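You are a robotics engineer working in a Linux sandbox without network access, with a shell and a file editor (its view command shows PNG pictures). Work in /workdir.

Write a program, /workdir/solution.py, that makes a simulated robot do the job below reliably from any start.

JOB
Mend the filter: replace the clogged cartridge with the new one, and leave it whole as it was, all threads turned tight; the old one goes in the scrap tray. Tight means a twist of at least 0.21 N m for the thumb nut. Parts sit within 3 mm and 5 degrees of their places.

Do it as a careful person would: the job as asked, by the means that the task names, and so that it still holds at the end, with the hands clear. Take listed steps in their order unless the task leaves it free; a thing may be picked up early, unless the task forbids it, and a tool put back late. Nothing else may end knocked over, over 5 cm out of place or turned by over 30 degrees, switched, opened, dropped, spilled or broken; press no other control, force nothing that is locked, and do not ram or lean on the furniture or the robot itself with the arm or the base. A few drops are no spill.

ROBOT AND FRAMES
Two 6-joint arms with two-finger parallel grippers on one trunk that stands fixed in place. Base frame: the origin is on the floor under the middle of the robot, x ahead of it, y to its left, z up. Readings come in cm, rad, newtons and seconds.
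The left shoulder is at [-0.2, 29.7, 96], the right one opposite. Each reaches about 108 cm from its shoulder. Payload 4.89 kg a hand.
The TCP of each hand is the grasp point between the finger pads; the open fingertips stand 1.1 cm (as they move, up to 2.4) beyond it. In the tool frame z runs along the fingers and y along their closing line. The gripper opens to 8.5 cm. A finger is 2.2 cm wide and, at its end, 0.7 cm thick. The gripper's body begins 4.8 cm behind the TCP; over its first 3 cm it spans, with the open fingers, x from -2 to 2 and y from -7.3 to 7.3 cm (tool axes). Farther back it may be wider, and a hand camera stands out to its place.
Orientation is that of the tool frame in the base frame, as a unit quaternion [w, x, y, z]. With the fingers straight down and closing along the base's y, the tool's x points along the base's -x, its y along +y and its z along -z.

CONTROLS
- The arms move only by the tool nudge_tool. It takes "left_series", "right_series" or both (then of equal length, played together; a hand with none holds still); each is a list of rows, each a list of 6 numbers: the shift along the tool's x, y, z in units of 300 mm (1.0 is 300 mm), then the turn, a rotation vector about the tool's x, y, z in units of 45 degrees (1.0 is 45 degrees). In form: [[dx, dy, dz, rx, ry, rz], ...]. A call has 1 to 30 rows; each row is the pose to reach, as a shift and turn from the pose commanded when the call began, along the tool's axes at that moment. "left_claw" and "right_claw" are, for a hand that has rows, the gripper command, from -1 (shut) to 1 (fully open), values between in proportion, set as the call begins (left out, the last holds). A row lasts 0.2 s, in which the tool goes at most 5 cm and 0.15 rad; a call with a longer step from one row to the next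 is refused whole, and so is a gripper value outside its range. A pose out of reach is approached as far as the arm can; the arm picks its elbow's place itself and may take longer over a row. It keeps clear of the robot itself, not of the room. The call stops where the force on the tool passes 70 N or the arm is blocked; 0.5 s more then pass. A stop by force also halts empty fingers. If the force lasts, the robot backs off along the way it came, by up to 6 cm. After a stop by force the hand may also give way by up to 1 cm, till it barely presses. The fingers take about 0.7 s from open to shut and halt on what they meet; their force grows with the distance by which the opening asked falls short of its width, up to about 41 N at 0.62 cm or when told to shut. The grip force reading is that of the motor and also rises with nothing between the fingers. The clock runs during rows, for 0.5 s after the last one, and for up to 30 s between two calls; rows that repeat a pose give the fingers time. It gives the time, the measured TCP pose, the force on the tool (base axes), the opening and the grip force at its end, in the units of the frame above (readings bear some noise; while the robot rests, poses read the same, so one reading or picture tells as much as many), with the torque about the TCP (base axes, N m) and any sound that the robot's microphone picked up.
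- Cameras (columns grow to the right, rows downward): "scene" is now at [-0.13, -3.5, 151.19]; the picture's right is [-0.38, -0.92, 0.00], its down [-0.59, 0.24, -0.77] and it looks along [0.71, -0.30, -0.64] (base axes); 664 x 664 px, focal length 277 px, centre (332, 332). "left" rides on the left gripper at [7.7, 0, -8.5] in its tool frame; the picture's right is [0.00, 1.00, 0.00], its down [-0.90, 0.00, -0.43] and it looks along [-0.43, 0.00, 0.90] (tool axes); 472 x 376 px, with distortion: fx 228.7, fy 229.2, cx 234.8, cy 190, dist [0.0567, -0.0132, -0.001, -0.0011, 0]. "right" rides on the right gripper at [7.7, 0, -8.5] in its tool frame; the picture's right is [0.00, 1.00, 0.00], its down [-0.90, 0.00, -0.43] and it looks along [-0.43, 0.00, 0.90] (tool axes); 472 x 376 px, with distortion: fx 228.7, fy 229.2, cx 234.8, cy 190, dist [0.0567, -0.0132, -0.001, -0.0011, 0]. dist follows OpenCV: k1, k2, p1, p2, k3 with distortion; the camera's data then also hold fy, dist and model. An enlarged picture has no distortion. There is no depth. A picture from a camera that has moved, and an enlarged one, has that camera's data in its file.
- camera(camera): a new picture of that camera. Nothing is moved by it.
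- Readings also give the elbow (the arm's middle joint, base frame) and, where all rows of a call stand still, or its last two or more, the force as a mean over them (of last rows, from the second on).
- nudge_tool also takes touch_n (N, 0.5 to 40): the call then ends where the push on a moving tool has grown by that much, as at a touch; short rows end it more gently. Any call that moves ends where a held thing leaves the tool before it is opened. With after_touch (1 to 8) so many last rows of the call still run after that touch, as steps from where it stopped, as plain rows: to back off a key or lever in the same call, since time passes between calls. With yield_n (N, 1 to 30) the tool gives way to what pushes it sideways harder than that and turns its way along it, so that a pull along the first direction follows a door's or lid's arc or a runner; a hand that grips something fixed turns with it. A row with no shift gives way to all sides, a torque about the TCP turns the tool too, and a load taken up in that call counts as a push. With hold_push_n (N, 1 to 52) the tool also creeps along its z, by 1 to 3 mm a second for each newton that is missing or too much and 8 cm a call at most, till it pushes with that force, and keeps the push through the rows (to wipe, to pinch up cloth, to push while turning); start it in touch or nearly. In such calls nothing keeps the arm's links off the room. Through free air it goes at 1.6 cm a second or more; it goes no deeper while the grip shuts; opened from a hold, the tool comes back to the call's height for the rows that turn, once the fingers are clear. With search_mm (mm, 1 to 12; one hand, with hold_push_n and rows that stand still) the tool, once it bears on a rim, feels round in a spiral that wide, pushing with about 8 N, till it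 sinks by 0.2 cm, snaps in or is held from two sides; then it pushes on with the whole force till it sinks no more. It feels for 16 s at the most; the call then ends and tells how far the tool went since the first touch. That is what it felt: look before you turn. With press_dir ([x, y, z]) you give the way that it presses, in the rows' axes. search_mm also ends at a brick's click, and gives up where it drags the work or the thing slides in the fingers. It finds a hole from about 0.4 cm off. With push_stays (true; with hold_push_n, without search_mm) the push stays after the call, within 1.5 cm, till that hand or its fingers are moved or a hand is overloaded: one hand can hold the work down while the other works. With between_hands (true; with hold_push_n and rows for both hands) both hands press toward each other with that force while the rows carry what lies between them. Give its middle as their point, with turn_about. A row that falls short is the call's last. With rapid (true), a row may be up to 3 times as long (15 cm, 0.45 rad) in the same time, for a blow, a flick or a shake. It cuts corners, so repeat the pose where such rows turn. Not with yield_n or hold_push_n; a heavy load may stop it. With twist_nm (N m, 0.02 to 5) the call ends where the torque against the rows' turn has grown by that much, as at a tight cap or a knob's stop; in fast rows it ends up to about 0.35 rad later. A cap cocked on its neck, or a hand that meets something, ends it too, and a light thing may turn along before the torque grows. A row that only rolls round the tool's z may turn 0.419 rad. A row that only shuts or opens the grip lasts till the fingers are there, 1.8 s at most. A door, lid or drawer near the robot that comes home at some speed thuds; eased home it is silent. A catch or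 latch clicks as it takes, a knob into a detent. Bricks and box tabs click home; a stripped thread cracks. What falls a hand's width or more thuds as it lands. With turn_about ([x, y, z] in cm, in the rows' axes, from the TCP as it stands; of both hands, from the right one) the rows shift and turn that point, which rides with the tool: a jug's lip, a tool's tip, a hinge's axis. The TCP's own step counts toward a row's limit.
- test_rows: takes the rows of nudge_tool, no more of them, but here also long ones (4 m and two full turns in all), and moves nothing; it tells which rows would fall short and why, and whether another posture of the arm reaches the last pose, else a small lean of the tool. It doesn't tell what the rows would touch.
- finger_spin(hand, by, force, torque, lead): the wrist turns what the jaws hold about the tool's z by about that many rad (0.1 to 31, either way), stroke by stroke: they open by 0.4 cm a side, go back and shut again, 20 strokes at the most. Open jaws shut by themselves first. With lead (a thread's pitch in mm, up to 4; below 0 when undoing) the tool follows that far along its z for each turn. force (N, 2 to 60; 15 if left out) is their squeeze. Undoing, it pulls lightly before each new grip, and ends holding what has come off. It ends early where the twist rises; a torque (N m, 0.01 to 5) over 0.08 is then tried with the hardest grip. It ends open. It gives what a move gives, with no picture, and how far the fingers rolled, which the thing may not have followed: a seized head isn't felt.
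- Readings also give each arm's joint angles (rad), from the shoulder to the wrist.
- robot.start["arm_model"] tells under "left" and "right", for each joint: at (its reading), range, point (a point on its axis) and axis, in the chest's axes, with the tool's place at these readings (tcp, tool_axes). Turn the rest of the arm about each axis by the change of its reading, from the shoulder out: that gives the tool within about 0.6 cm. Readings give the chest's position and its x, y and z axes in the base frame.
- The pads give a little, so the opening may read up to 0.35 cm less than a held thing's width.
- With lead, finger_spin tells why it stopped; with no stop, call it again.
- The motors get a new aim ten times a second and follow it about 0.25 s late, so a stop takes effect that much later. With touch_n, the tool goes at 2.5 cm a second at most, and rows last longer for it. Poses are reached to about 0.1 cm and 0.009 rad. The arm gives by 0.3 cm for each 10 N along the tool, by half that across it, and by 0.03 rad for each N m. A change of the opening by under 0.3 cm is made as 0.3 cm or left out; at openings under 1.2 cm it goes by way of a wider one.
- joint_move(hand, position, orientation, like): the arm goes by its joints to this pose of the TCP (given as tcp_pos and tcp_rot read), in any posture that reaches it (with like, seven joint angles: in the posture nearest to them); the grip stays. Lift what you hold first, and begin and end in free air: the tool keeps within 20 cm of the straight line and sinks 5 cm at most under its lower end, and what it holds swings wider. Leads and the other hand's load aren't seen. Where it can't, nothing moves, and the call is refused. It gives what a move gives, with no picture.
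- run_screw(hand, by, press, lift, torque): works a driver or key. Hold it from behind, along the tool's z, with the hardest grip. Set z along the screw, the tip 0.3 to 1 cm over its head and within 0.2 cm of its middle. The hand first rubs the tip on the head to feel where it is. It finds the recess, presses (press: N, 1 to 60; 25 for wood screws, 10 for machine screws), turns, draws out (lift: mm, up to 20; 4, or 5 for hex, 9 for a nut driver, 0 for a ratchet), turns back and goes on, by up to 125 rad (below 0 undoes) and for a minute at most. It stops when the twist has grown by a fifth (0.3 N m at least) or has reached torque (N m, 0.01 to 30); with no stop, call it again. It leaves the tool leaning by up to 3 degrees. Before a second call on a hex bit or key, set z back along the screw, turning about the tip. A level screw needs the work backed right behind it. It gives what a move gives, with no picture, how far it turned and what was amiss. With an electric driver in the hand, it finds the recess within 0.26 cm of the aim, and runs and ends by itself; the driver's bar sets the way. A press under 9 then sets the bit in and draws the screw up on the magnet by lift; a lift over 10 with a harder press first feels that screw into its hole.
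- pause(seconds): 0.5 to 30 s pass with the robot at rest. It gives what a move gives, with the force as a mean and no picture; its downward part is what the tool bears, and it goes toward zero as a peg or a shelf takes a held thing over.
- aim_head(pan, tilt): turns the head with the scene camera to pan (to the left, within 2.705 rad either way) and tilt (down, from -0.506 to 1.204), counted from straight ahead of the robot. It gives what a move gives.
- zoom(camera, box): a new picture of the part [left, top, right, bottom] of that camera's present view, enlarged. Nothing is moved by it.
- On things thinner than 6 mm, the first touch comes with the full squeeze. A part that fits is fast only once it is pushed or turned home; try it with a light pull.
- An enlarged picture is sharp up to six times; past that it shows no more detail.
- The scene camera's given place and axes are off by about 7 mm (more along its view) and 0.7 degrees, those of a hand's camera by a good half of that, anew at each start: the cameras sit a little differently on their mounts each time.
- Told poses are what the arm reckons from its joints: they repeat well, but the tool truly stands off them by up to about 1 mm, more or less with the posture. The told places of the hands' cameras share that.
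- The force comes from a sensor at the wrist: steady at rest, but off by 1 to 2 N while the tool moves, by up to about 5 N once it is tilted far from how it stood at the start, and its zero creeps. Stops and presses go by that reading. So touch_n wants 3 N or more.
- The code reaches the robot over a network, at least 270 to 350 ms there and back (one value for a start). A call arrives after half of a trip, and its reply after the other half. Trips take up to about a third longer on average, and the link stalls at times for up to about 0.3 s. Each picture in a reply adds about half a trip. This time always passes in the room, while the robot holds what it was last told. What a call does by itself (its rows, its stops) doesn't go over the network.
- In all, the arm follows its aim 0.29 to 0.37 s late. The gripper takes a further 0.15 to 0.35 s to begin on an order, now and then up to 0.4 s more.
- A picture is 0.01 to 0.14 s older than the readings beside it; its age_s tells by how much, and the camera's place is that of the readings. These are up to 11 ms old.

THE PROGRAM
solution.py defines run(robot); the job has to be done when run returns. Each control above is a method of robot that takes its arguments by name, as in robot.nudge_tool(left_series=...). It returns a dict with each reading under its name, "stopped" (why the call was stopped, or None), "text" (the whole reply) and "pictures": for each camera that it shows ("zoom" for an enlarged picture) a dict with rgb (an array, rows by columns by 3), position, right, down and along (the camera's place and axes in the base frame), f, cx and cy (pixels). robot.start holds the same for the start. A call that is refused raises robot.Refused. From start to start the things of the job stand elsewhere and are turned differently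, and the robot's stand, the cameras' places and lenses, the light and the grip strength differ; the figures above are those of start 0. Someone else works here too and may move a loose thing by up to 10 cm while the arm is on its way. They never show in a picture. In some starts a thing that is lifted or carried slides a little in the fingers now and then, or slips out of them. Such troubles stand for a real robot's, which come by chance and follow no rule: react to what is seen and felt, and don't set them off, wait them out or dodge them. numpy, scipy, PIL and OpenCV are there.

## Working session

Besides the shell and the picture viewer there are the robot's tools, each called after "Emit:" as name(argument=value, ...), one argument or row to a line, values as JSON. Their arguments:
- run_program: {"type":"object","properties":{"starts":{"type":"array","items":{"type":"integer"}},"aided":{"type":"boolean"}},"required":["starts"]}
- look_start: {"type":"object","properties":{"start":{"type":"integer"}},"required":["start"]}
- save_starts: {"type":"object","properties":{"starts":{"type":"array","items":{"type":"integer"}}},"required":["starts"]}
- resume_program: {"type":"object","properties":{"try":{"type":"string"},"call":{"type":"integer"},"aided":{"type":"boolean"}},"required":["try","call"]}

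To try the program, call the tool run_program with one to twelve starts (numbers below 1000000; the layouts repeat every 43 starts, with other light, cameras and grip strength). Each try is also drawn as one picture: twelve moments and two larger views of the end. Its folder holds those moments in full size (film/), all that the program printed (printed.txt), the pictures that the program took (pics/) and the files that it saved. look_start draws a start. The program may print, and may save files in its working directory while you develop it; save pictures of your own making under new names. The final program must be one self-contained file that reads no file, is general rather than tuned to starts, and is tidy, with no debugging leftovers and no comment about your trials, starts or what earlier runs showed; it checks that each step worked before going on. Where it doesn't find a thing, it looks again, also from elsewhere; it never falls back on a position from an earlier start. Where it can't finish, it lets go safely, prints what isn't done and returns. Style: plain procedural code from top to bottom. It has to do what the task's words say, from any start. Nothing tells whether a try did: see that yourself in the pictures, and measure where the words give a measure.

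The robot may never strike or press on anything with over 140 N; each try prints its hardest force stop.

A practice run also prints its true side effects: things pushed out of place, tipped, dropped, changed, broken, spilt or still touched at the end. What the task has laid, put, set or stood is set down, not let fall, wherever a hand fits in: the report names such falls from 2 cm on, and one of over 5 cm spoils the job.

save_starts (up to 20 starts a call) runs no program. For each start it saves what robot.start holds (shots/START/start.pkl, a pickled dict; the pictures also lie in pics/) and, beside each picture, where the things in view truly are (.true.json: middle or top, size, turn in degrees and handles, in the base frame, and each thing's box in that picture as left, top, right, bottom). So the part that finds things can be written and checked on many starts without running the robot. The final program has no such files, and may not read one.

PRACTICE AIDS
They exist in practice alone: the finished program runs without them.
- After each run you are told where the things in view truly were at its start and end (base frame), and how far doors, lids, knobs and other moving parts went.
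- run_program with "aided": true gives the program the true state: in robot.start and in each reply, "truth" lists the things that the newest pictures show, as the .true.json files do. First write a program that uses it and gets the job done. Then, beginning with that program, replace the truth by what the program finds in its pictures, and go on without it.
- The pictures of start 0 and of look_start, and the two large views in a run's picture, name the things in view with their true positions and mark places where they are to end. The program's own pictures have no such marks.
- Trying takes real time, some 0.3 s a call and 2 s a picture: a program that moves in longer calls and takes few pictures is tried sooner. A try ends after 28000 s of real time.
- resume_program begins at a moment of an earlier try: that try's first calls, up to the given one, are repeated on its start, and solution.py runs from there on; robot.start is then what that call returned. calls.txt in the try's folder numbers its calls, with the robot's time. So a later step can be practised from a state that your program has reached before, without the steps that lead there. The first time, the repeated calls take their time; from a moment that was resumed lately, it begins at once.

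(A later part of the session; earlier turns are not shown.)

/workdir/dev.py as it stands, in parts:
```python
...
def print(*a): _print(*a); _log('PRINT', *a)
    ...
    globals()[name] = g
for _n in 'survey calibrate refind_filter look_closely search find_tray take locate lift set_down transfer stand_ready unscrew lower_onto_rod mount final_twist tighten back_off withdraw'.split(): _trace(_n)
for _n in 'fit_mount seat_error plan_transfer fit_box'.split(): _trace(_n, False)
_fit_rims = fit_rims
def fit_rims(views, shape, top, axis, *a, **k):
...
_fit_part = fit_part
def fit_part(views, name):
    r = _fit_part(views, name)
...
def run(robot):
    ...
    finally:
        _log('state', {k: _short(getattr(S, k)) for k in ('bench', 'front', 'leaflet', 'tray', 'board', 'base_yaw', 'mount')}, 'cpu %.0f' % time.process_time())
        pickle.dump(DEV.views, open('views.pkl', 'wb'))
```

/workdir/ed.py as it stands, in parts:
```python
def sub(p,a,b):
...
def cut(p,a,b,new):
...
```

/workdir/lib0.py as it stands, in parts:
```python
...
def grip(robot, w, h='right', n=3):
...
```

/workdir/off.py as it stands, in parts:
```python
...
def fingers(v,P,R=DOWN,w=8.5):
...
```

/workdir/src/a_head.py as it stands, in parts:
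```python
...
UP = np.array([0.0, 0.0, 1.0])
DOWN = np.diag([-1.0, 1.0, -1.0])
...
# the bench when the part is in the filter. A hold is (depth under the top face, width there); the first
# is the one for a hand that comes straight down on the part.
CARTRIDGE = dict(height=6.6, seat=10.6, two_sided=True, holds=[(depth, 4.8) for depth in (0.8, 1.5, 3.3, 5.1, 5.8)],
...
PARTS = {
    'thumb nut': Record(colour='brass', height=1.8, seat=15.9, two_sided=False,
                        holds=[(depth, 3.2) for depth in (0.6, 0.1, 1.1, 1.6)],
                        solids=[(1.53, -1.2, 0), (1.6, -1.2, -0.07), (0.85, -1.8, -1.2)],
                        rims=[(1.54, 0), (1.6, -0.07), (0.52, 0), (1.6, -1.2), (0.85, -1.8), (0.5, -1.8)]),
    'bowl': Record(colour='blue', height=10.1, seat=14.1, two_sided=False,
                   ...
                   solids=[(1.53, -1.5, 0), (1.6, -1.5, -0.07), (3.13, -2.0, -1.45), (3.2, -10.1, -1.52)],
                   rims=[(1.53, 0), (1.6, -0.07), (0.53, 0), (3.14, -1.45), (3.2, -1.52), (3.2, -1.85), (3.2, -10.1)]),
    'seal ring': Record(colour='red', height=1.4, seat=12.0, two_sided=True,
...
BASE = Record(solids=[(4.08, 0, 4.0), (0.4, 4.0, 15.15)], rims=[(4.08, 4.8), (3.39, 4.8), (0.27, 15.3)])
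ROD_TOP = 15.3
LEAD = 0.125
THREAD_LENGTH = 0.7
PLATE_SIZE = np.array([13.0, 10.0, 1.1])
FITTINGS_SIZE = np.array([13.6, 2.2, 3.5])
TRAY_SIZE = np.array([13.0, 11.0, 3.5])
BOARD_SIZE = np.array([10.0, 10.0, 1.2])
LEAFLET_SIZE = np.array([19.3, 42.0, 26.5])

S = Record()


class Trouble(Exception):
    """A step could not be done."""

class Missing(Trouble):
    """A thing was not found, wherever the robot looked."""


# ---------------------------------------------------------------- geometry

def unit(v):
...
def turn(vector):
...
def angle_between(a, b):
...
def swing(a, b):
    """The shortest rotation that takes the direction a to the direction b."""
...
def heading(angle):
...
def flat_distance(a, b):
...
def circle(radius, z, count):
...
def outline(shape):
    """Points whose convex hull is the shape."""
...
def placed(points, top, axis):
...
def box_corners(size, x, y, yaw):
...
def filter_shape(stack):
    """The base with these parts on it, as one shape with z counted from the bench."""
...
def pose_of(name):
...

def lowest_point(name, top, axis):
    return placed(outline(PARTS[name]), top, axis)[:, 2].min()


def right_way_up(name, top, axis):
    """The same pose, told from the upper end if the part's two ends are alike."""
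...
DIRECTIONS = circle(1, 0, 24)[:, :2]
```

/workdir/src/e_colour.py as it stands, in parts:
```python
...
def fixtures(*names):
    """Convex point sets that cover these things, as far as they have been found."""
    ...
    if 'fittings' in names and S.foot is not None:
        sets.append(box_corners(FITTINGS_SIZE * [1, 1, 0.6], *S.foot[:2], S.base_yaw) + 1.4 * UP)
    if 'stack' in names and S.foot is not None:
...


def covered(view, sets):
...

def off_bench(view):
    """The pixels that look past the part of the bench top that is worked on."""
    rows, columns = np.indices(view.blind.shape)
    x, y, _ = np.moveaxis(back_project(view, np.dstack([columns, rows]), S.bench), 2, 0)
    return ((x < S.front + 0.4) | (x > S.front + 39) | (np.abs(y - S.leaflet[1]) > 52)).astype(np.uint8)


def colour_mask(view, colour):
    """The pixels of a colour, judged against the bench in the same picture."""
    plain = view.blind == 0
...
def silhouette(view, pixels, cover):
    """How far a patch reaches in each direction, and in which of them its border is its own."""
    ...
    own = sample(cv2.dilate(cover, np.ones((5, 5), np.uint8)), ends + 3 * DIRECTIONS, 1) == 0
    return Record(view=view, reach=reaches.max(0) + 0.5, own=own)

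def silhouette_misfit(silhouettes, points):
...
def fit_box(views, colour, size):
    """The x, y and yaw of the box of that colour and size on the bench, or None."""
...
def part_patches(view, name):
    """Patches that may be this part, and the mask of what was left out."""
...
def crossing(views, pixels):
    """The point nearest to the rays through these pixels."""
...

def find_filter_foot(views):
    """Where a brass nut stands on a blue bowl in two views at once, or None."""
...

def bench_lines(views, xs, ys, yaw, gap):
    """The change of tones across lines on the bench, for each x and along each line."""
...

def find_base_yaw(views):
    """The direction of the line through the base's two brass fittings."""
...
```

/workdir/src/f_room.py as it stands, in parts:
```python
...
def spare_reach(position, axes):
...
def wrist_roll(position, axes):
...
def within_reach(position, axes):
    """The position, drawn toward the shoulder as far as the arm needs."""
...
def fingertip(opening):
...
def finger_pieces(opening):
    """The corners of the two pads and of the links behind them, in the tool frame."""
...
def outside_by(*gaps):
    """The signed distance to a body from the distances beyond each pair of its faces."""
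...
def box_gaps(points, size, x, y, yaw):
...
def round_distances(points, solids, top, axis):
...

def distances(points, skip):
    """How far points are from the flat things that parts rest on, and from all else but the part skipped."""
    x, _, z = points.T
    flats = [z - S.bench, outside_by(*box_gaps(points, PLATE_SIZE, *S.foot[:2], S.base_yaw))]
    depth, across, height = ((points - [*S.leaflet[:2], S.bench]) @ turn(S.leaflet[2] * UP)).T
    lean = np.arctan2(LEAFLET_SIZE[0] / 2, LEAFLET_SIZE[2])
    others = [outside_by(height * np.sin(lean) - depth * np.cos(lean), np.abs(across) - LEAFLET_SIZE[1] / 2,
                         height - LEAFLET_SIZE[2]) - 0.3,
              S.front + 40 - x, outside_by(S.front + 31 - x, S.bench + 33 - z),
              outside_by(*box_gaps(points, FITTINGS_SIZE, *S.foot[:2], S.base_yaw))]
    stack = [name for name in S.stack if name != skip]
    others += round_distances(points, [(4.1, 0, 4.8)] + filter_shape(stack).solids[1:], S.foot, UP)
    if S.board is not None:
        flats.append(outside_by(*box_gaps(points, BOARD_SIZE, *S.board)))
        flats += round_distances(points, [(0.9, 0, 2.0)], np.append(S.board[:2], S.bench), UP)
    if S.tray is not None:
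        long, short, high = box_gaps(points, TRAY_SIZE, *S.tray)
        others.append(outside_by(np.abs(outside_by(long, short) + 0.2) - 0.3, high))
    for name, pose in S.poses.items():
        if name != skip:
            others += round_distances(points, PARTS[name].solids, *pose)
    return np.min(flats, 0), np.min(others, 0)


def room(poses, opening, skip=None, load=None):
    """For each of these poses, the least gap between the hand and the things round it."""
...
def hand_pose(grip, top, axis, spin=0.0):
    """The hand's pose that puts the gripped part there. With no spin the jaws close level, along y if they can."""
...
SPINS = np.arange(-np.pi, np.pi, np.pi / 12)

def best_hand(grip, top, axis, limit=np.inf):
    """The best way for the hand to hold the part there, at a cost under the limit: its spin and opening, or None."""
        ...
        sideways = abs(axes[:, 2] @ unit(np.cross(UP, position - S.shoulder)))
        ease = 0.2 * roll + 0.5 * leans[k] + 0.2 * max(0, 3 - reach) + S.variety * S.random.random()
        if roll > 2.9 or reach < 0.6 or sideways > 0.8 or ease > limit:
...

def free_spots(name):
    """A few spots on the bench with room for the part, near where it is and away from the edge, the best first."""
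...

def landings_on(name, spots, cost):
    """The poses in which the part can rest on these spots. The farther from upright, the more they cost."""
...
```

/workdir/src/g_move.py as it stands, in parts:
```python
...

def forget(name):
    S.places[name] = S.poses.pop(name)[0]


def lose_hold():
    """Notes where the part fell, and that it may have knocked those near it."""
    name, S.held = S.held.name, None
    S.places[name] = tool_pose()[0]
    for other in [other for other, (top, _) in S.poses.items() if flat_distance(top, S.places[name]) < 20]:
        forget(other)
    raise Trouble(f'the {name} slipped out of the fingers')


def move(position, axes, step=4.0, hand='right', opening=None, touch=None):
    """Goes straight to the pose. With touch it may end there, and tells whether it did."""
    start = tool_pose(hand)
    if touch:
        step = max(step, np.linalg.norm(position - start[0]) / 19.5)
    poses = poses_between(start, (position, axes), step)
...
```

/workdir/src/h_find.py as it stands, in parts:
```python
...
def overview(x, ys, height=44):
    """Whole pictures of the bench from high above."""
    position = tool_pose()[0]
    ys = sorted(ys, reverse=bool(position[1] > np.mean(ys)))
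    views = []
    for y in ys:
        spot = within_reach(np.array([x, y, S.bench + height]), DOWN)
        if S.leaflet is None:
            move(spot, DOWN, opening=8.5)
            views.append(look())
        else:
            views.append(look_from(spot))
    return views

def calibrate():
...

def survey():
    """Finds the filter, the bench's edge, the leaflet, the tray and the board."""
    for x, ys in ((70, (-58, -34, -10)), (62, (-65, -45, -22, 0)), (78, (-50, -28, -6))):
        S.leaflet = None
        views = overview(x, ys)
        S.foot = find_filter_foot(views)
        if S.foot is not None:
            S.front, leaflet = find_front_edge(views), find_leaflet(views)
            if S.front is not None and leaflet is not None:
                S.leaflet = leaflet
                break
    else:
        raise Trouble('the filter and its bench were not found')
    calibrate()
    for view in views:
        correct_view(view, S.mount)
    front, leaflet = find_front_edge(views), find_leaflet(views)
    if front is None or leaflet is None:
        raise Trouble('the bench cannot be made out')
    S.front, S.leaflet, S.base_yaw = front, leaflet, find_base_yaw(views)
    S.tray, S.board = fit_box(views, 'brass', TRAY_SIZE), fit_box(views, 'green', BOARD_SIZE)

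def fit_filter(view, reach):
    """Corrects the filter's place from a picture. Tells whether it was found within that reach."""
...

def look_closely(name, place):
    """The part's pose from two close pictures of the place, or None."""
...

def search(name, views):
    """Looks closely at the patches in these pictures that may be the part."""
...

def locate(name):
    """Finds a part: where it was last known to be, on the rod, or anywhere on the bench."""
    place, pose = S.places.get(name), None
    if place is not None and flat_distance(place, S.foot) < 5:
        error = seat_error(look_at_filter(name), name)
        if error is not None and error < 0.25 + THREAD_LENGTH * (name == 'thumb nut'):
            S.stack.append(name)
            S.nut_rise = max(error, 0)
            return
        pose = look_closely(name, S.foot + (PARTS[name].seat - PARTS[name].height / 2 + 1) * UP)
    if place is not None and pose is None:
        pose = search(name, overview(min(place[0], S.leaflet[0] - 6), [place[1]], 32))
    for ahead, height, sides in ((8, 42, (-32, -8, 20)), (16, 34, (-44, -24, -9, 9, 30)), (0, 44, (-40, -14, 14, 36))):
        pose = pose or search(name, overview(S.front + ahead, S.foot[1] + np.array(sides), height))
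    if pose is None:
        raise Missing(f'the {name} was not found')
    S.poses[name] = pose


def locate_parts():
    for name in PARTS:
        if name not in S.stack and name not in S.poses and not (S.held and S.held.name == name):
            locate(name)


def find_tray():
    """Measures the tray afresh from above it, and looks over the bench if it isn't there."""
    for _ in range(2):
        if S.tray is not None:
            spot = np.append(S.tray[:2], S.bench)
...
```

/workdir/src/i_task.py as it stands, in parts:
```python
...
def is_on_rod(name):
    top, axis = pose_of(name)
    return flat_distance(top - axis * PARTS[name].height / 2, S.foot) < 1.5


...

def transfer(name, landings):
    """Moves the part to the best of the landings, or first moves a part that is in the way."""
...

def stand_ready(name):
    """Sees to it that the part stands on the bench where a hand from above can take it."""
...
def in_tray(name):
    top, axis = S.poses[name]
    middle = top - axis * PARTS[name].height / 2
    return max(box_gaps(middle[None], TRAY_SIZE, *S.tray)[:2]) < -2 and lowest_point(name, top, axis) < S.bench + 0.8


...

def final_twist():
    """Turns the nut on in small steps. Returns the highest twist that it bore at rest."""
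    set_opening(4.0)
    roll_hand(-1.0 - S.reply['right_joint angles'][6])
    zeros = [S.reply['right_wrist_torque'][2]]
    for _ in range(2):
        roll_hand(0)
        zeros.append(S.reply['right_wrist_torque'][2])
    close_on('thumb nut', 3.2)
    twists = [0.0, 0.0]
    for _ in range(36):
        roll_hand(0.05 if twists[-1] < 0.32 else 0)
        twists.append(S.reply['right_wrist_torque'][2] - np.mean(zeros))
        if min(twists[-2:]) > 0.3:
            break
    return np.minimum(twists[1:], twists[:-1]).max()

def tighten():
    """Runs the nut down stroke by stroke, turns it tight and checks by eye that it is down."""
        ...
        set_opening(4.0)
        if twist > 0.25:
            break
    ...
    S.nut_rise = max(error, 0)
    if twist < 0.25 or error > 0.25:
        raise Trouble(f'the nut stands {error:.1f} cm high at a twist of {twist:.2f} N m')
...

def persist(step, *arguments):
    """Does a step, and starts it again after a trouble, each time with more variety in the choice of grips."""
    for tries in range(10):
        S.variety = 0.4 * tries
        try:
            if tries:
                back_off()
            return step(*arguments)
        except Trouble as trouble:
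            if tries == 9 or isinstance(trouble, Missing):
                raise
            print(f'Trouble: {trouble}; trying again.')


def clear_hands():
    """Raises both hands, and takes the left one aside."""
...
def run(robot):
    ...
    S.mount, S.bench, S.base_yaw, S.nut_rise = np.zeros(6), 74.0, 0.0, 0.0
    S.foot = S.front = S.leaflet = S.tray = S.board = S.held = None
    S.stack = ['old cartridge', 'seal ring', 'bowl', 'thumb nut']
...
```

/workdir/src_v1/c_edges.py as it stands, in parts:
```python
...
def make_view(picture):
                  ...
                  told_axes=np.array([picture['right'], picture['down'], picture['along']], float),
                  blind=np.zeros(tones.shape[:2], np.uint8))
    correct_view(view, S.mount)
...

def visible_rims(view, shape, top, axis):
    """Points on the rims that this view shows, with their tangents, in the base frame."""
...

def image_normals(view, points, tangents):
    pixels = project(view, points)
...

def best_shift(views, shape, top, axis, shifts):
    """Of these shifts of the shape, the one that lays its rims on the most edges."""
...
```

View /workdir/v/a.png

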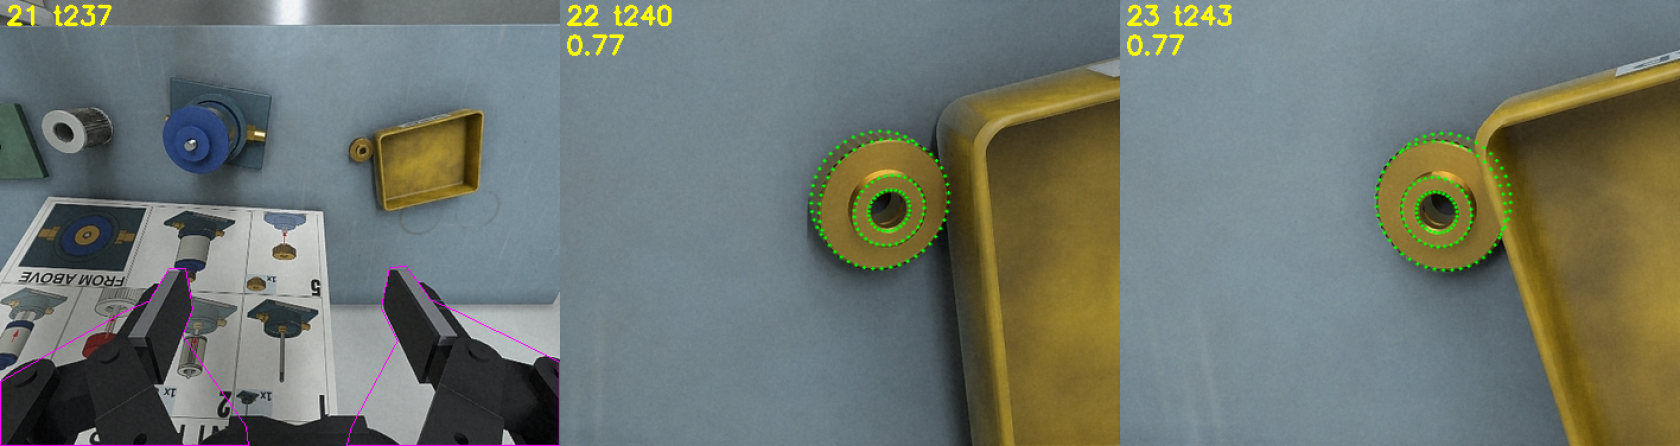

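```bash
cd /workdir && rm -rf src_v2 && cp -r src src_v2 && python - <<'E'
from ed import *
# ---- head
sub('a_head.py',"""rims=[(1.53, 0), (1.6, -0.07), (0.53, 0), (3.14, -1.45), (3.2, -1.52), (3.2, -1.85), (3.2, -10.1)]),""",
"""rims=[(1.53, 0), (1.6, -0.07), (0.53, 0), (3.14, -1.45), (3.2, -1.52), (3.2, -1.9), (3.2, -8.5),
                         (3.2, -10.1), (2.92, -10.1), (2.92, -8.5), (2.92, -1.9), (0.53, -1.9)], hollow=(2.93, -1.89)),""")
sub('a_head.py',"""# is the one for a hand that comes straight down on the part.""","""# is the one for a hand that comes straight down on the part. A hollow (radius, upper z) is open below.""")
sub('a_head.py',"""FITTINGS_SIZE = np.array([13.6, 2.2, 3.5])
""","""BENCH_DEPTH, BENCH_LENGTH = 40, 126
""")
sub('a_head.py',"""ROD_TOP = 15.3
""","""FITTINGS = Record(solids=[(1.15, -6.8, 6.8)], height=2.4)
ROD_TOP = 15.3
""")
sub('a_head.py','''class Missing(Trouble):
    """A thing was not found, wherever the robot looked."""


''','')
sub('a_head.py','''def lowest_point(name''','''def middle_of(name, top, axis):
    return top - axis * PARTS[name].height / 2


def round_things(skip):
    """The round things on the bench but for one part, each as its solids and its pose."""
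    stack = [name for name in S.stack if name != skip]
    return [([(4.1, 0, 4.8)] + filter_shape(stack).solids[1:], S.foot, UP),
            (FITTINGS.solids, S.foot + FITTINGS.height * UP, heading(S.base_yaw)),
            *((PARTS[name].solids, *pose) for name, pose in S.poses.items() if name != skip)]


def lowest_point(name''')
# ---- edges
sub('c_edges.py',"blind=np.zeros(tones.shape[:2], np.uint8))","blind=np.zeros(tones.shape[:2], np.uint8), things=[])")
cut('c_edges.py','def visible_rims','def image_normals','''def is_hidden(points, eye, things):
    """Which of the points have one of these round things between them and the eye."""
    hidden = np.zeros(len(points), bool)
    for solids, top, axis in things:
        frame = swing(UP, axis)
        local, rays = (points - top) @ frame, (eye - points) @ frame + 1e-9
        nearest = -np.sum(local[:, :2] * rays[:, :2], 1) / np.sum(rays[:, :2] ** 2, 1)
        for radius, low, high in solids:
            ends = (np.array([[low + 0.01], [high - 0.01]]) - local[:, 2]) / rays[:, 2]
            enter, leave = np.maximum(ends.min(0), 0), ends.max(0)
            closest = local[:, :2] + np.clip(nearest, enter, leave)[:, None] * rays[:, :2]
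            hidden |= (enter < leave) & (np.linalg.norm(closest, axis=1) < radius - 0.01)
    return hidden


def visible_rims(view, shape, top, axis):
    """Points on the rims that this view shows, with their tangents, in the base frame."""
    local, frame = np.vstack([circle(r, z, int(20 + 16 * r)) for r, z in shape.rims]), swing(UP, axis)
    points, tangents = local @ frame.T + top, np.cross(UP, local) @ frame.T
    shown = ~is_hidden(points, view.eye, [(shape.solids, top, axis)])
    eye = (view.eye - top) @ frame
    if hasattr(shape, 'hollow') and eye[2] < -shape.height:
        at_mouth = local + (eye - local) * (-shape.height - local[:, 2:]) / (eye[2] - local[:, 2:])
        radii = np.maximum(flat_distance(local, 0), flat_distance(at_mouth, 0))
        shown |= (radii < shape.hollow[0]) & (local[:, 2] < shape.hollow[1])
    shown &= is_clear(view, project(view, points)) & ~is_hidden(points, view.eye, view.things)
    return points[shown], tangents[shown] / np.linalg.norm(tangents[shown], axis=1, keepdims=True)


''')
# ---- colour
sub('e_colour.py',"sets.append(box_corners(FITTINGS_SIZE * [1, 1, 0.6], *S.foot[:2], S.base_yaw) + 1.4 * UP)",
 "sets.append(placed(outline(FITTINGS), S.foot + FITTINGS.height * UP, heading(S.base_yaw)))")
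cut('e_colour.py','def off_bench','def colour_mask','''def off_bench(view):
    """The pixels that look past the bench top."""
    rows, columns = np.indices(view.blind.shape)
    x, y, _ = np.moveaxis(back_project(view, np.dstack([columns, rows]), S.bench), 2, 0)
    on_top = (x > S.front + 0.4) & (x < S.front + BENCH_DEPTH - 1) & (y > S.end + 1) & (y < S.end + BENCH_LENGTH - 3)
    return (~on_top).astype(np.uint8)


''')
sub('e_colour.py',"return Record(view=view, reach=reaches.max(0) + 0.5, own=own)","return Record(view=view, reach=reaches.max(0) + 0.5, own=own, beyond=ends + 3 * DIRECTIONS)")
cut('e_colour.py','def fit_part(','def find_filter_foot','''def part_silhouettes(views, name):
    """The part's silhouettes in the views that show it, and roughly where its middle is."""
    silhouettes, middles = [], []
    for view in views:
        found, cover = part_patches(view, name)
        if found and found[0].area > 2:
            pixels = np.vstack([blob.pixels for blob in (found if name == 'bowl' else found[:1]) if blob.area > 0.6])
            silhouettes.append(silhouette(view, pixels, cover))
            middles.append((pixels.min(0) + pixels.max(0)) / 2)
    if len(silhouettes) < 2:
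        return [], None
    middle = crossing([seen.view for seen in silhouettes], middles)
    for seen in silhouettes:
        seen.own &= ~is_hidden(back_project(seen.view, seen.beyond, middle[2]), seen.view.eye, seen.view.things)
    return silhouettes, middle


def fit_silhouettes(silhouettes, part, middle, axis):
    """The cost, top and axis of the pose near this one that matches the silhouettes best."""
    points, frame = outline(part) + part.height / 2 * UP, swing(UP, axis)

    def misfit(x):
        body = points @ (frame @ turn([x[3], x[4], 0])).T + x[:3]
        lowest = body[:, 2].min() - S.bench
        return np.append(silhouette_misfit(silhouettes, body), 0.05 * lowest + 2 * min(lowest, 0))

    fit = least_squares(misfit, np.append(middle, [0, 0]), loss='soft_l1', f_scale=0.08,
                        x_scale=[1, 1, 1, 0.3, 0.3], max_nfev=25)
    axis = frame @ turn([*fit.x[3:], 0]) @ UP
    return fit.cost, fit.x[:3] + axis * part.height / 2, axis


def fit_part(views, name):
    """The pose of the part in these close views, however it stands or lies, or None."""
    part, (silhouettes, middle) = PARTS[name], part_silhouettes(views, name)
    if not silhouettes:
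        return None
    starts = [UP, *circle(1, 0, 8)[:4], *circle(0.5 ** 0.5, 0.5 ** 0.5, 8)]
    starts += [] if part.two_sided else [-axis for axis in starts]
    fits = sorted((fit_silhouettes(silhouettes, part, middle, axis) for axis in starts), key=lambda fit: fit[0])
    tried, best, most = [], None, 0
    for cost, top, axis in fits:
        top, axis = right_way_up(name, top, axis)
        if cost > 4 * fits[0][0] + 0.3 or len(tried) > 9 or any(axis @ other > 0.995 for other in tried):
            continue
        tried.append(axis)
        for reach in (0.15, 0.35):
            pose = fit_rims(views, part, top, axis, [0.4] * 3 + [0.2] * 3, reach)
            rise = lowest_point(name, *pose[:2]) - S.bench
            evidence = (pose[2] - 0.3) * sum(len(visible_rims(view, part, *pose[:2])[0]) for view in views)
            if pose[2] > share_needed() and evidence > most and -0.3 < rise < ROD_TOP + 1:
                best, most = right_way_up(name, pose[0] - min(rise, 0) * UP, pose[1]), evidence
    return best


''')
sub('c_edges.py','''def best_shift(''','''def share_needed():
    """The share of a loose part's rims that has to lie on edges. It falls as a step is tried again."""
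    return 0.48 - 0.015 * S.tries


def best_shift(''')
cut('e_colour.py','def bench_lines','def find_base_yaw','''def bench_lines(views, origin, yaw, offsets, spans, gap):
    """The change of tones across lines on the bench, at these offsets in the yaw's direction and along each."""
    points = origin + offsets[:, None, None] * heading(yaw) + spans[:, None] * heading(yaw + np.pi / 2)
    total, count = 0, 0
    for view in views:
        near, far = project(view, points - gap * heading(yaw)), project(view, points + gap * heading(yaw))
        cover = covered(view, fixtures('base', 'stack'))
        seen = ((sample(cover, near, 1) == 0) & (sample(cover, far, 1) == 0))[..., None]
        total, count = total + (sample(view.tones, far) - sample(view.tones, near)) * seen, count + seen
    return total / np.maximum(count, 1)


def find_edge(views, direction, offsets, spans):
    """How far from the filter the first long line lies in that direction, or None."""
    changes = [bench_lines(views, S.foot, direction + yaw, offsets, spans, 0.35) for yaw in np.arange(-6, 7) / 100]
    size = np.median(np.linalg.norm(changes, axis=3), 2).max(0)
    lines = offsets[size > max(4 * np.percentile(size, 30), 0.08)]
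    return lines[0] + 0.4 if len(lines) else None


def find_leaflet(views):
    """The middle of the leaflet's foot line and its yaw: the first long step from bench to paper."""
    offsets, spans, yaws = np.arange(4, 26, 0.1), np.arange(-45, 45, 0.25), np.arange(-12, 13) / 100
    window, scores = int(LEAFLET_SIZE[1] / 0.25), []
    for yaw in yaws:
        red, blue, light = np.moveaxis(bench_lines(views, S.foot, yaw, offsets, spans, 0.3), 2, 0)
        step = np.clip(light / 0.2, -1, 1) / 2 + np.clip((red - blue) / 0.1, -1, 1) / 2
        scores.append(cv2.blur(step, (window, 1), borderType=cv2.BORDER_CONSTANT))
    scores = np.array(scores)
    if scores.max() < 0.4:
        return None
    first = np.argmax(scores.max((0, 2)) > 0.75 * scores.max())
    scores[:, first + 7:] = 0
    i, j, k = np.unravel_index(np.argmax(scores), scores.shape)
    middle = S.foot + offsets[j] * heading(yaws[i]) + spans[k] * heading(yaws[i] + np.pi / 2)
    return np.array([middle[0], middle[1], yaws[i]])


def find_bench(views):
    """Notes the bench's front edge, its right end and the leaflet. Tells whether all were found."""
    front = find_edge(views, np.pi, np.arange(4, 26, 0.1), np.arange(-40, 40.0))
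    end = find_edge(views, -np.pi / 2, np.arange(42, 85, 0.1), np.arange(-8, 20, 0.5))
    leaflet = find_leaflet(views)
    if front is None or end is None or leaflet is None:
        return False
    S.front, S.end, S.leaflet = S.foot[0] - front, S.foot[1] - end, leaflet
    return True


''')
# ---- room
cut('f_room.py','def distances','def room(','''def distances(points, skip):
    """How far points are from the flat things that parts rest on, and from all else but the part skipped."""
    x, y, z = points.T
    flats = [z - S.bench, outside_by(*box_gaps(points, PLATE_SIZE, *S.foot[:2], S.base_yaw))]
    depth, across, height = ((points - [*S.leaflet[:2], S.bench]) @ turn(S.leaflet[2] * UP)).T
    lean = np.arctan2(LEAFLET_SIZE[0] / 2, LEAFLET_SIZE[2])
    leaflet = outside_by(height * np.sin(lean) - depth * np.cos(lean), np.abs(across) - LEAFLET_SIZE[1] / 2,
                         height - LEAFLET_SIZE[2]) - 0.3
    back_wall, side_wall = S.front + BENCH_DEPTH - x, y - S.end + 2
    shelf = outside_by(back_wall - 9, S.bench + 33 - z)
    others = [leaflet, back_wall, side_wall, shelf]
    for thing in round_things(skip):
        others += round_distances(points, *thing)
    if S.board is not None:
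        flats.append(outside_by(*box_gaps(points, BOARD_SIZE, *S.board)))
        flats += round_distances(points, [(0.9, 0, 2.0)], np.append(S.board[:2], S.bench), UP)
    if S.tray is not None:
        long, short, high = box_gaps(points, TRAY_SIZE, *S.tray)
        others.append(outside_by(np.abs(outside_by(long, short) + 0.2) - 0.3, high))
    return np.min(flats, 0), np.min(others, 0)


''')
sub('f_room.py',"S.variety * S.random.random()","0.4 * S.tries * S.random.random()")
cut('f_room.py','def free_spots','def landings_on','''def open_space(spots, name):
    """How much bare bench there is round each of these spots for the part."""
    boxes = ((PLATE_SIZE, (*S.foot[:2], S.base_yaw)), (TRAY_SIZE, S.tray), (BOARD_SIZE, S.board))
    gaps = [outside_by(*box_gaps(spots, size, *pose)[:2]) for size, pose in boxes if pose is not None]
    return np.min(gaps + [distances(spots + 2 * UP, name)[1] - 1.5, spots[:, 0] - S.front, spots[:, 1] - S.end - 10], 0)


def free_spots(name):
    """A few spots on the bench with room for the part, near where it is and away from the edge, the best first."""
    here = tool_pose()[0] if S.held else pose_of(name)[0]
    xs, ys = np.meshgrid(S.front + np.arange(4.6, 28), S.end + np.arange(15, BENCH_LENGTH - 15))
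    spots = np.column_stack([xs.ravel(), ys.ravel(), np.full(xs.size, S.bench)])
    gap = open_space(spots, name)
    score = np.minimum(gap, 7) + 0.7 * np.minimum(spots[:, 0] - S.front, 12) - 0.12 * flat_distance(spots, here)
    score[(gap < 4.5) | (flat_distance(spots, S.shoulder) > 84)] = -np.inf
    for spot in S.blocked_spots:
        score[flat_distance(spots, spot) < 9] -= 20
    chosen = []
    while len(chosen) < 3 and np.isfinite(score.max()):
        chosen.append(spots[np.argmax(score)])
        score[flat_distance(spots, chosen[-1]) < 9] = -np.inf
    return chosen


''')
cut('f_room.py','def best_hand','def open_space','''def arm_strain(position, axes):
    """How awkward the pose is for the arm; infinite where it can't take it or can't lift from it."""
    lean, roll = angle_between(axes[:, 2], -UP), abs(wrist_roll(position, axes))
    reach = min(spare_reach(position + z * UP, axes) for z in (-0.5, 4))
    sideways = abs(axes[:, 2] @ unit(np.cross(UP, position - S.shoulder)))
    if lean > 1.2 or roll > 2.9 or reach < 0.6 or sideways > 0.8:
        return np.inf
    return 0.2 * roll + 0.5 * lean + 0.2 * max(0, 3 - reach) + 0.4 * S.tries * S.random.random()


def best_hand(grip, top, axis, limit=np.inf):
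    """The best way for the hand to hold the part there, at a cost under the limit: its spin and opening, or None."""
    best, spun = None, Rotation.from_rotvec(SPINS[:, None] * axis).as_matrix() @ hand_pose(grip, top, axis)[1]
    leans = np.arccos(np.clip(-spun[:, 2, 2], -1, 1))
    for k in np.argsort(leans):
        position, axes = top - spun[k] @ grip.top, spun[k]
        if leans[k] > 1.2 or 0.5 * leans[k] > limit:
            break
        strain = arm_strain(position, axes)
        if strain >= limit:
            continue
        poses = [(position, axes), (position - 4 * axes[:, 2], axes)]
        shut = room(poses[:1], grip.width, grip.name)[0]
        for play in (2.2, 1.1) if shut > 0.2 else ():
            opening = min(grip.width + play, 8.5)
            gap = min(shut, *room(poses, opening, grip.name))
            cost = strain + 0.5 * (2.2 - play) + 1.5 * max(0, 1.6 - gap)
            if gap > 0.2 and cost < limit:
                best, limit = Record(grip=grip, spin=SPINS[k], opening=opening, cost=cost), cost
    return best


''')
s=open('src/f_room.py').read().rstrip('\n')+'''


def plan_push(name):
    """A pose for the shut fingers beside the part, and a stroke that pushes it toward open bench, or None."""
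    points = placed(outline(PARTS[name]), *pose_of(name))
    middle, before = points.mean(0), min(0, *np.min(distances(points + 0.2 * UP, name), 1))
    leanings = [turn(lean * heading(angle)) @ DOWN for lean in (0.4, 0.75, 1.05) for angle in SPINS[::2]]
    options = [axes @ turn(roll * UP) for axes in [DOWN] + leanings for roll in SPINS[::3]]
    strains = np.array([arm_strain(middle, axes) for axes in options])
    best, limit = None, np.inf
    for direction in circle(1, 0, 24):
        way = np.vstack([points + 0.2 * UP + k * direction for k in (1, 2.5, 4, 5.5)])
        jam = before - np.min(distances(way, name))
        goal = np.append((middle + 5 * direction)[:2], S.bench)
        cost = 4 * max(jam, 0) + 0.6 * max(0, 6 - open_space(goal[None], name)[0])
        if jam > 0.8 or goal[0] < min(middle[0], S.front + 7):
            continue
        run_up = ((middle - points) @ direction).max() + 1.9
        for k in np.argsort(strains):
            if cost + strains[k] >= limit:
                break
            axes = options[k]
            position = middle - run_up * direction - fingertip(0) * axes[:, 2]
            position[2] += max(0, points[:, 2].min() + 0.4 - (np.vstack(finger_pieces(0)) @ axes[2] + position[2]).min())
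            gap = room([(position, axes), (position - 4 * axes[:, 2], axes)], 0).min()
            if gap > 0.25:
                gap = min(gap + 0.5, *room([(position + step * direction, axes) for step in (2, 4, 6)], 0, name))
                total = cost + strains[k] + 1.5 * max(0, 1.2 - gap)
                if gap > 0.25 and total < limit:
                    best, limit = (position, axes, 6 * direction), total
    return best


'''
open('src/f_room.py','w').write(s)
# ---- move
cut('g_move.py','def forget','def move(','''def forget(name):
    S.places[name] = middle_of(name, *S.poses.pop(name))


def forget_round(place, radius):
    """Forgets the poses of the parts near the place, since they may have been knocked."""
    for name in [name for name, (top, _) in S.poses.items() if flat_distance(top, place) < radius]:
        forget(name)


def lose_hold():
    name, S.held = S.held.name, None
    S.places[name] = np.append(tool_pose()[0][:2], S.bench)
    forget_round(S.places[name], 20)
    raise Trouble(f'the {name} slipped out of the fingers')


''')
# ---- find
cut('h_find.py','def survey','def fit_filter','''def survey():
    """Finds the filter, the bench's edges, the leaflet, the tray and the board."""
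    for x, ys in ((70, (-58, -34, -10)), (62, (-60, -42, -22, 0)), (78, (-52, -28, -6))):
        S.leaflet = None
        views = overview(x, ys)
        S.foot = find_filter_foot(views)
        if S.foot is not None and find_bench(views):
            break
    else:
        raise Trouble('the filter and its bench were not found')
    calibrate()
    for view in views:
        correct_view(view, S.mount)
    if not find_bench(views):
        raise Trouble('the bench cannot be made out')
    S.base_yaw = find_base_yaw(views)
    S.tray, S.board = fit_box(views, 'brass', TRAY_SIZE), fit_box(views, 'green', BOARD_SIZE)


''')
sub('h_find.py',"""    position = tool_pose()[0]
    ys = sorted(ys, reverse=bool(position[1] > np.mean(ys)))
    views = []
    for y in ys:
        spot = within_reach(np.array([x, y, S.bench + height]), DOWN)
        if S.leaflet is None:
            move(spot, DOWN, opening=8.5)
            views.append(look())
        else:
            views.append(look_from(spot))
""","""    views = []
    for y in sorted(ys, reverse=bool(tool_pose()[0][1] > np.mean(ys))):
        if S.leaflet is None:
            move(within_reach(np.array([x, y, S.bench + height]), DOWN), DOWN, opening=8.5)
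            views.append(look())
        else:
            views.append(look_from([min(x, S.leaflet[0] - 4), max(y, S.end + 18), S.bench + height]))
""")
cut('h_find.py','def look_closely','def search','''def viewpoints(name, place):
    """Three places for the hand, well apart, from which little of the part's place is hidden."""
    height, targets = max(S.bench + 24, place[2] + 14), place + circle(1.5, 0.7, 12)
    spots = np.array([within_reach(np.array([place[0] + ahead, place[1] + side, height]), DOWN)
                      for ahead in (-6, 1, 8) for side in (-12, -6, 0, 6, 12)])
    hidden = np.array([is_hidden(targets, spot + DOWN @ S.camera.eye, round_things(name)).mean() for spot in spots])
    score = 2 * S.tries * S.random.random(len(spots)) - 20 * hidden - 0.3 * flat_distance(spots, place)
    score -= 50 * np.maximum(0, 2 - room([(spot, DOWN) for spot in spots], 8.5))
    chosen, apart = [], np.full(len(spots), 13.0)
    for _ in range(3):
        chosen.append(spots[np.argmax(score + apart - 50 * (apart < 5))])
        apart = np.minimum(apart, flat_distance(spots, chosen[-1]))
    return sorted(chosen, key=lambda spot: flat_distance(spot, tool_pose()[0]))


def look_closely(name, place):
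    """The part's pose from close pictures of the place, or None."""
    views = [look_from(spot, place, PARTS[name].height * 0.6 + 4.5) for spot in viewpoints(name, place)]
    for view in views:
        view.things = round_things(name)
    return fit_part(views, name)


''')
cut('h_find.py','def locate(','def find_tray','''def locate(name):
    """Finds a part: on the rod, where it was last known to be, or anywhere on the bench."""
    part, place, pose = PARTS[name], S.places.get(name), None
    if place is not None and flat_distance(place, S.foot) < 7:
        error = seat_error(look_at_filter(name), name)
        if error is not None and error < 0.25 + THREAD_LENGTH * (name == 'thumb nut'):
            S.stack.append(name)
            S.nut_rise = max(error, 0)
            return
        pose = look_closely(name, S.foot + (part.seat - part.height / 2 + 1) * UP)
    if place is not None and pose is None:
        if S.tray is not None and flat_distance(place, np.append(S.tray[:2], 0)) < 22:
            find_tray()
        pose = search(name, overview(place[0], [place[1]], 32))
    for ahead, height, sides in ((8, 42, (-32, -8, 20)), (16, 34, (-44, -24, -9, 9, 30)), (0, 44, (-40, -14, 14, 36))):
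        pose = pose or search(name, overview(S.front + ahead, S.foot[1] + np.array(sides), height))
    if pose is None:
        raise Trouble(f'the {name} was not found')
    S.poses[name] = pose


def locate_parts():
    """Finds the parts whose poses are not known, the tall ones first since they may hide the others."""
    for name in sorted(PARTS, key=lambda name: -PARTS[name].height):
        if name not in S.stack and name not in S.poses and not (S.held and S.held.name == name):
            locate(name)


''')
# ---- task
sub('i_task.py','''    top, axis = pose_of(name)
    return flat_distance(top - axis * PARTS[name].height / 2, S.foot) < 1.5
''','''    return flat_distance(middle_of(name, *pose_of(name)), S.foot) < 2
''')
sub('i_task.py','''        forget(name)
        top, axis, share = fit_rims([view], part, top, axis, [0.15, 0.15, 0.04, 0.015, 0.015, 0.015])
        if share < 0.42:''','''        forget(name)
        view.things = round_things(name)
        top, axis, share = fit_rims([view], part, top, axis, [0.15, 0.15, 0.04, 0.015, 0.015, 0.015])
        if share < share_needed() - 0.06:''')
cut('i_task.py','def transfer','def stand_ready','''def push_out(name):
    """Pushes a part toward open bench with the shut fingers."""
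    plan = plan_push(name)
    if plan is None:
        forget(name)
        raise Trouble(f'the hand cannot get at the {name}')
    position, axes, stroke = plan
    set_opening(0)
    travel(within_reach(position - 4 * axes[:, 2], axes), axes)
    forget_round(position, 15)
    approach(position, axes)
    shift(stroke, 0.3, touch=8)
    move(tool_pose()[0] - 0.1 * stroke - 4 * axes[:, 2], axes, 0.5, touch=15)


def transfer(name, landings):
    """Moves the part to the best of the landings, or first makes room for the hand."""
    if S.held is not None and S.held.name != name:
        landings = bench_landings(S.held.name)
    if S.held is None:
        hand, top = plan_transfer(name, landings), pose_of(name)[0]
        for other in sorted(S.poses, key=lambda other: flat_distance(S.poses[other][0], top)):
            if hand is None and other != name and flat_distance(S.poses[other][0], top) < 14:
                landings = bench_landings(other)
                hand = plan_transfer(other, landings)
        if hand is None and name in S.stack:
            raise Trouble(f'the hand cannot get at the {name}')
        if hand is None:
            return push_out(name)
        take(hand)
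    set_down(landings)


''')
sub('i_task.py','''    middle = top - axis * PARTS[name].height / 2
    return max(box_gaps(middle[None], TRAY_SIZE, *S.tray)[:2]) < -2 and lowest_point(name, top, axis) < S.bench + 0.8
''','''    inside = max(box_gaps(middle_of(name, top, axis)[None], TRAY_SIZE, *S.tray)[:2]) < -2
    return inside and lowest_point(name, top, axis) < S.bench + 0.8
''')
cut('i_task.py','def final_twist','def tighten','''def final_twist():
    """Turns the nut on in small steps. Returns the twist that it bore, as a median since readings chatter."""
    set_opening(4.0)
    roll_hand(-1.0 - S.reply['right_joint angles'][6])
    zero = S.reply['right_wrist_torque'][2]
    close_on('thumb nut', 3.2)
    twists, borne = [0.0] * 4, 0.0
    while len(twists) < 36 and borne < 0.27:
        roll_hand(0.04)
        twists.append(S.reply['right_wrist_torque'][2] - zero)
        borne = max(borne, np.median(twists[-5:]))
    return borne


''')
sub('i_task.py',"if twist > 0.25:","if twist > 0.24:")
sub('i_task.py',"if twist < 0.25 or","if twist <= 0.24 or")
cut('i_task.py','def persist','def clear_hands','''def persist(step, *arguments):
    """Does a step, and starts it again after a trouble, each time with more variety in views and grips."""
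    for tries in range(TRIES):
        S.tries = tries
        try:
            if tries:
                back_off()
            return step(*arguments)
        except Trouble as trouble:
            if tries == TRIES - 1:
                raise
            print(f'Trouble: {trouble}; trying again.')


''')
sub('a_head.py',"\nS = Record()","TRIES = 10\n\nS = Record()")
sub('i_task.py',"S.foot = S.front = S.leaflet","S.foot = S.front = S.end = S.leaflet")
sub('dev.py',"look_closely search","look_closely push_out search")
sub('dev.py',"'fit_mount seat_error plan_transfer fit_box'","'fit_mount seat_error plan_transfer plan_push fit_box'")
sub('dev.py',"('bench', 'front',","('bench', 'front', 'end',")
E
grep -n "variety\|FITTINGS_SIZE\|Missing" src/*.py dev.py t5.py; cat t5.py; sed -n 1,200p vs.py | head -30
```

```text
src/i_task.py:302:    """Does a step, and starts it again after a trouble, each time with more variety in views and grips."""
t5.py:7:    S.front=S.leaflet[0]-22.6; S.held=None; S.poses={}; S.variety=0; S.random=np.random.default_rng(0); S.nut_rise=0
# offline coverage of the regrasp planner
import sys,time; from dv import *
rng=np.random.default_rng(int(sys.argv[2]) if len(sys.argv)>2 else 0)
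def setup(s):
    V=loadrun('runs/023_start%d'%s)
    for k,x in V[-1]['state'].items(): setattr(S,k,x)
    S.front=S.leaflet[0]-22.6; S.held=None; S.poses={}; S.variety=0; S.random=np.random.default_rng(0); S.nut_rise=0
ORDER=['old cartridge','seal ring','bowl','thumb nut']
def drop(name):
    part=PARTS[name]
    while 1:
        k=rng.random()
        axis=heading(rng.uniform(0,7)) if k<(.3 if part.height<3 else .9) else UP*rng.choice([1,-1] if name!='bowl' else [1])
        c=S.foot+[rng.uniform(-12,12),rng.uniform(-16,16),0]
        top=c+axis*part.height/2; top=top+(S.bench-lowest_point(name,top,axis))*UP
        pts=placed(np.vstack([outline(part)]+[circle(r,(l+h)/2,24) for r,l,h in part.solids]),top,axis)
        if distances(pts+.02*UP,name)[0].min()<0:
            for dz in (1.1,1.2):
                if distances(pts+(dz+.02)*UP,name)[0].min()>=0 and distances((c+(dz+.02)*UP)[None],name)[0][0]<.1: pts=pts+dz*UP; top=top+dz*UP; break
            else: continue
        if distances(pts,name)[1].min()<-.25 or c[0]<S.front+1: continue
        return right_way_up(name,top,axis)
if __name__=='__main__':
  for name in sys.argv[1].split(','):
    res=[]; t0=time.time()
    for it in range(int(sys.argv[3])):
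        s=rng.choice([1,2,3,4,5,6,7,8,9,10,13,42]); setup(s)
        S.stack=ORDER[:ORDER.index(name)] if name in ORDER else []
        S.poses[name]=p0=drop(name); seq=[]
        for n in range(5):
            top,axis=S.poses[name]
            if axis[2]>.9 and best_hand(straight_grip(name),top,axis): break
            L=landings_on(name,free_spots(name),0); h=plan_transfer(name,L)
            if h is None: n=9; break
            l=best_landing(h.grip,L); S.poses[name]=right_way_up(name,l.top,l.axis); seq.append((round(np.degrees(np.arctan2(h.grip.axis[0],-h.grip.axis[2]))) if abs(h.grip.axis[1])<.5 else 'E',round(float(h.cost),1),round(float(l.cost),1)))
        res.append(n)
        if n>=3: print(name,s,'rel',p0[0]-S.foot,p0[1],'leaf %.1f'%(S.leaflet[0]-S.foot[0]),n,seq)
    print(name,np.bincount(res),'%.1fs each'%((time.time()-t0)/len(res)),len(all_grips(name)))
import pickle,glob,sys,cv2,numpy as np
def load():
    out={}
    for f in sorted(glob.glob('runs/*/survey.pkl')):
        d=pickle.load(open(f,'rb'))
        if 'C0' in d[0]: out[int(f.split('start')[1].split('/')[0])]=d
    return out
def grid(ims,n,name,sc=1):
    ims=[cv2.resize(i,None,fx=sc,fy=sc,interpolation=cv2.INTER_AREA) for i in ims]
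    H=max(i.shape[0] for i in ims); W=max(i.shape[1] for i in ims)
    ims=[cv2.copyMakeBorder(i,0,H-i.shape[0],0,W-i.shape[1],0) for i in ims]
    while len(ims)%n: ims.append(ims[0]*0)
    cv2.imwrite(name,np.vstack([np.hstack(ims[i:i+n]) for i in range(0,len(ims),n)])[...,::-1])
def lab(im,t):
    im=np.ascontiguousarray(im).copy(); cv2.putText(im,str(t),(4,20),0,0.7,(255,255,0),2); return im
if __name__=='__main__':
    A=load(); ims=[]
    for s,(o,T,_) in A.items():
        print(s,T.get('coolant filter leaflet'),T.get('spares carton',{}).get('centre'))
        ims+=[lab(o[k]['rgb'],f'{s} {k}') for k in ('H1','H2','N0','N1','C0','C1')]
    grid(ims,6,'v/a.png',0.7)
```

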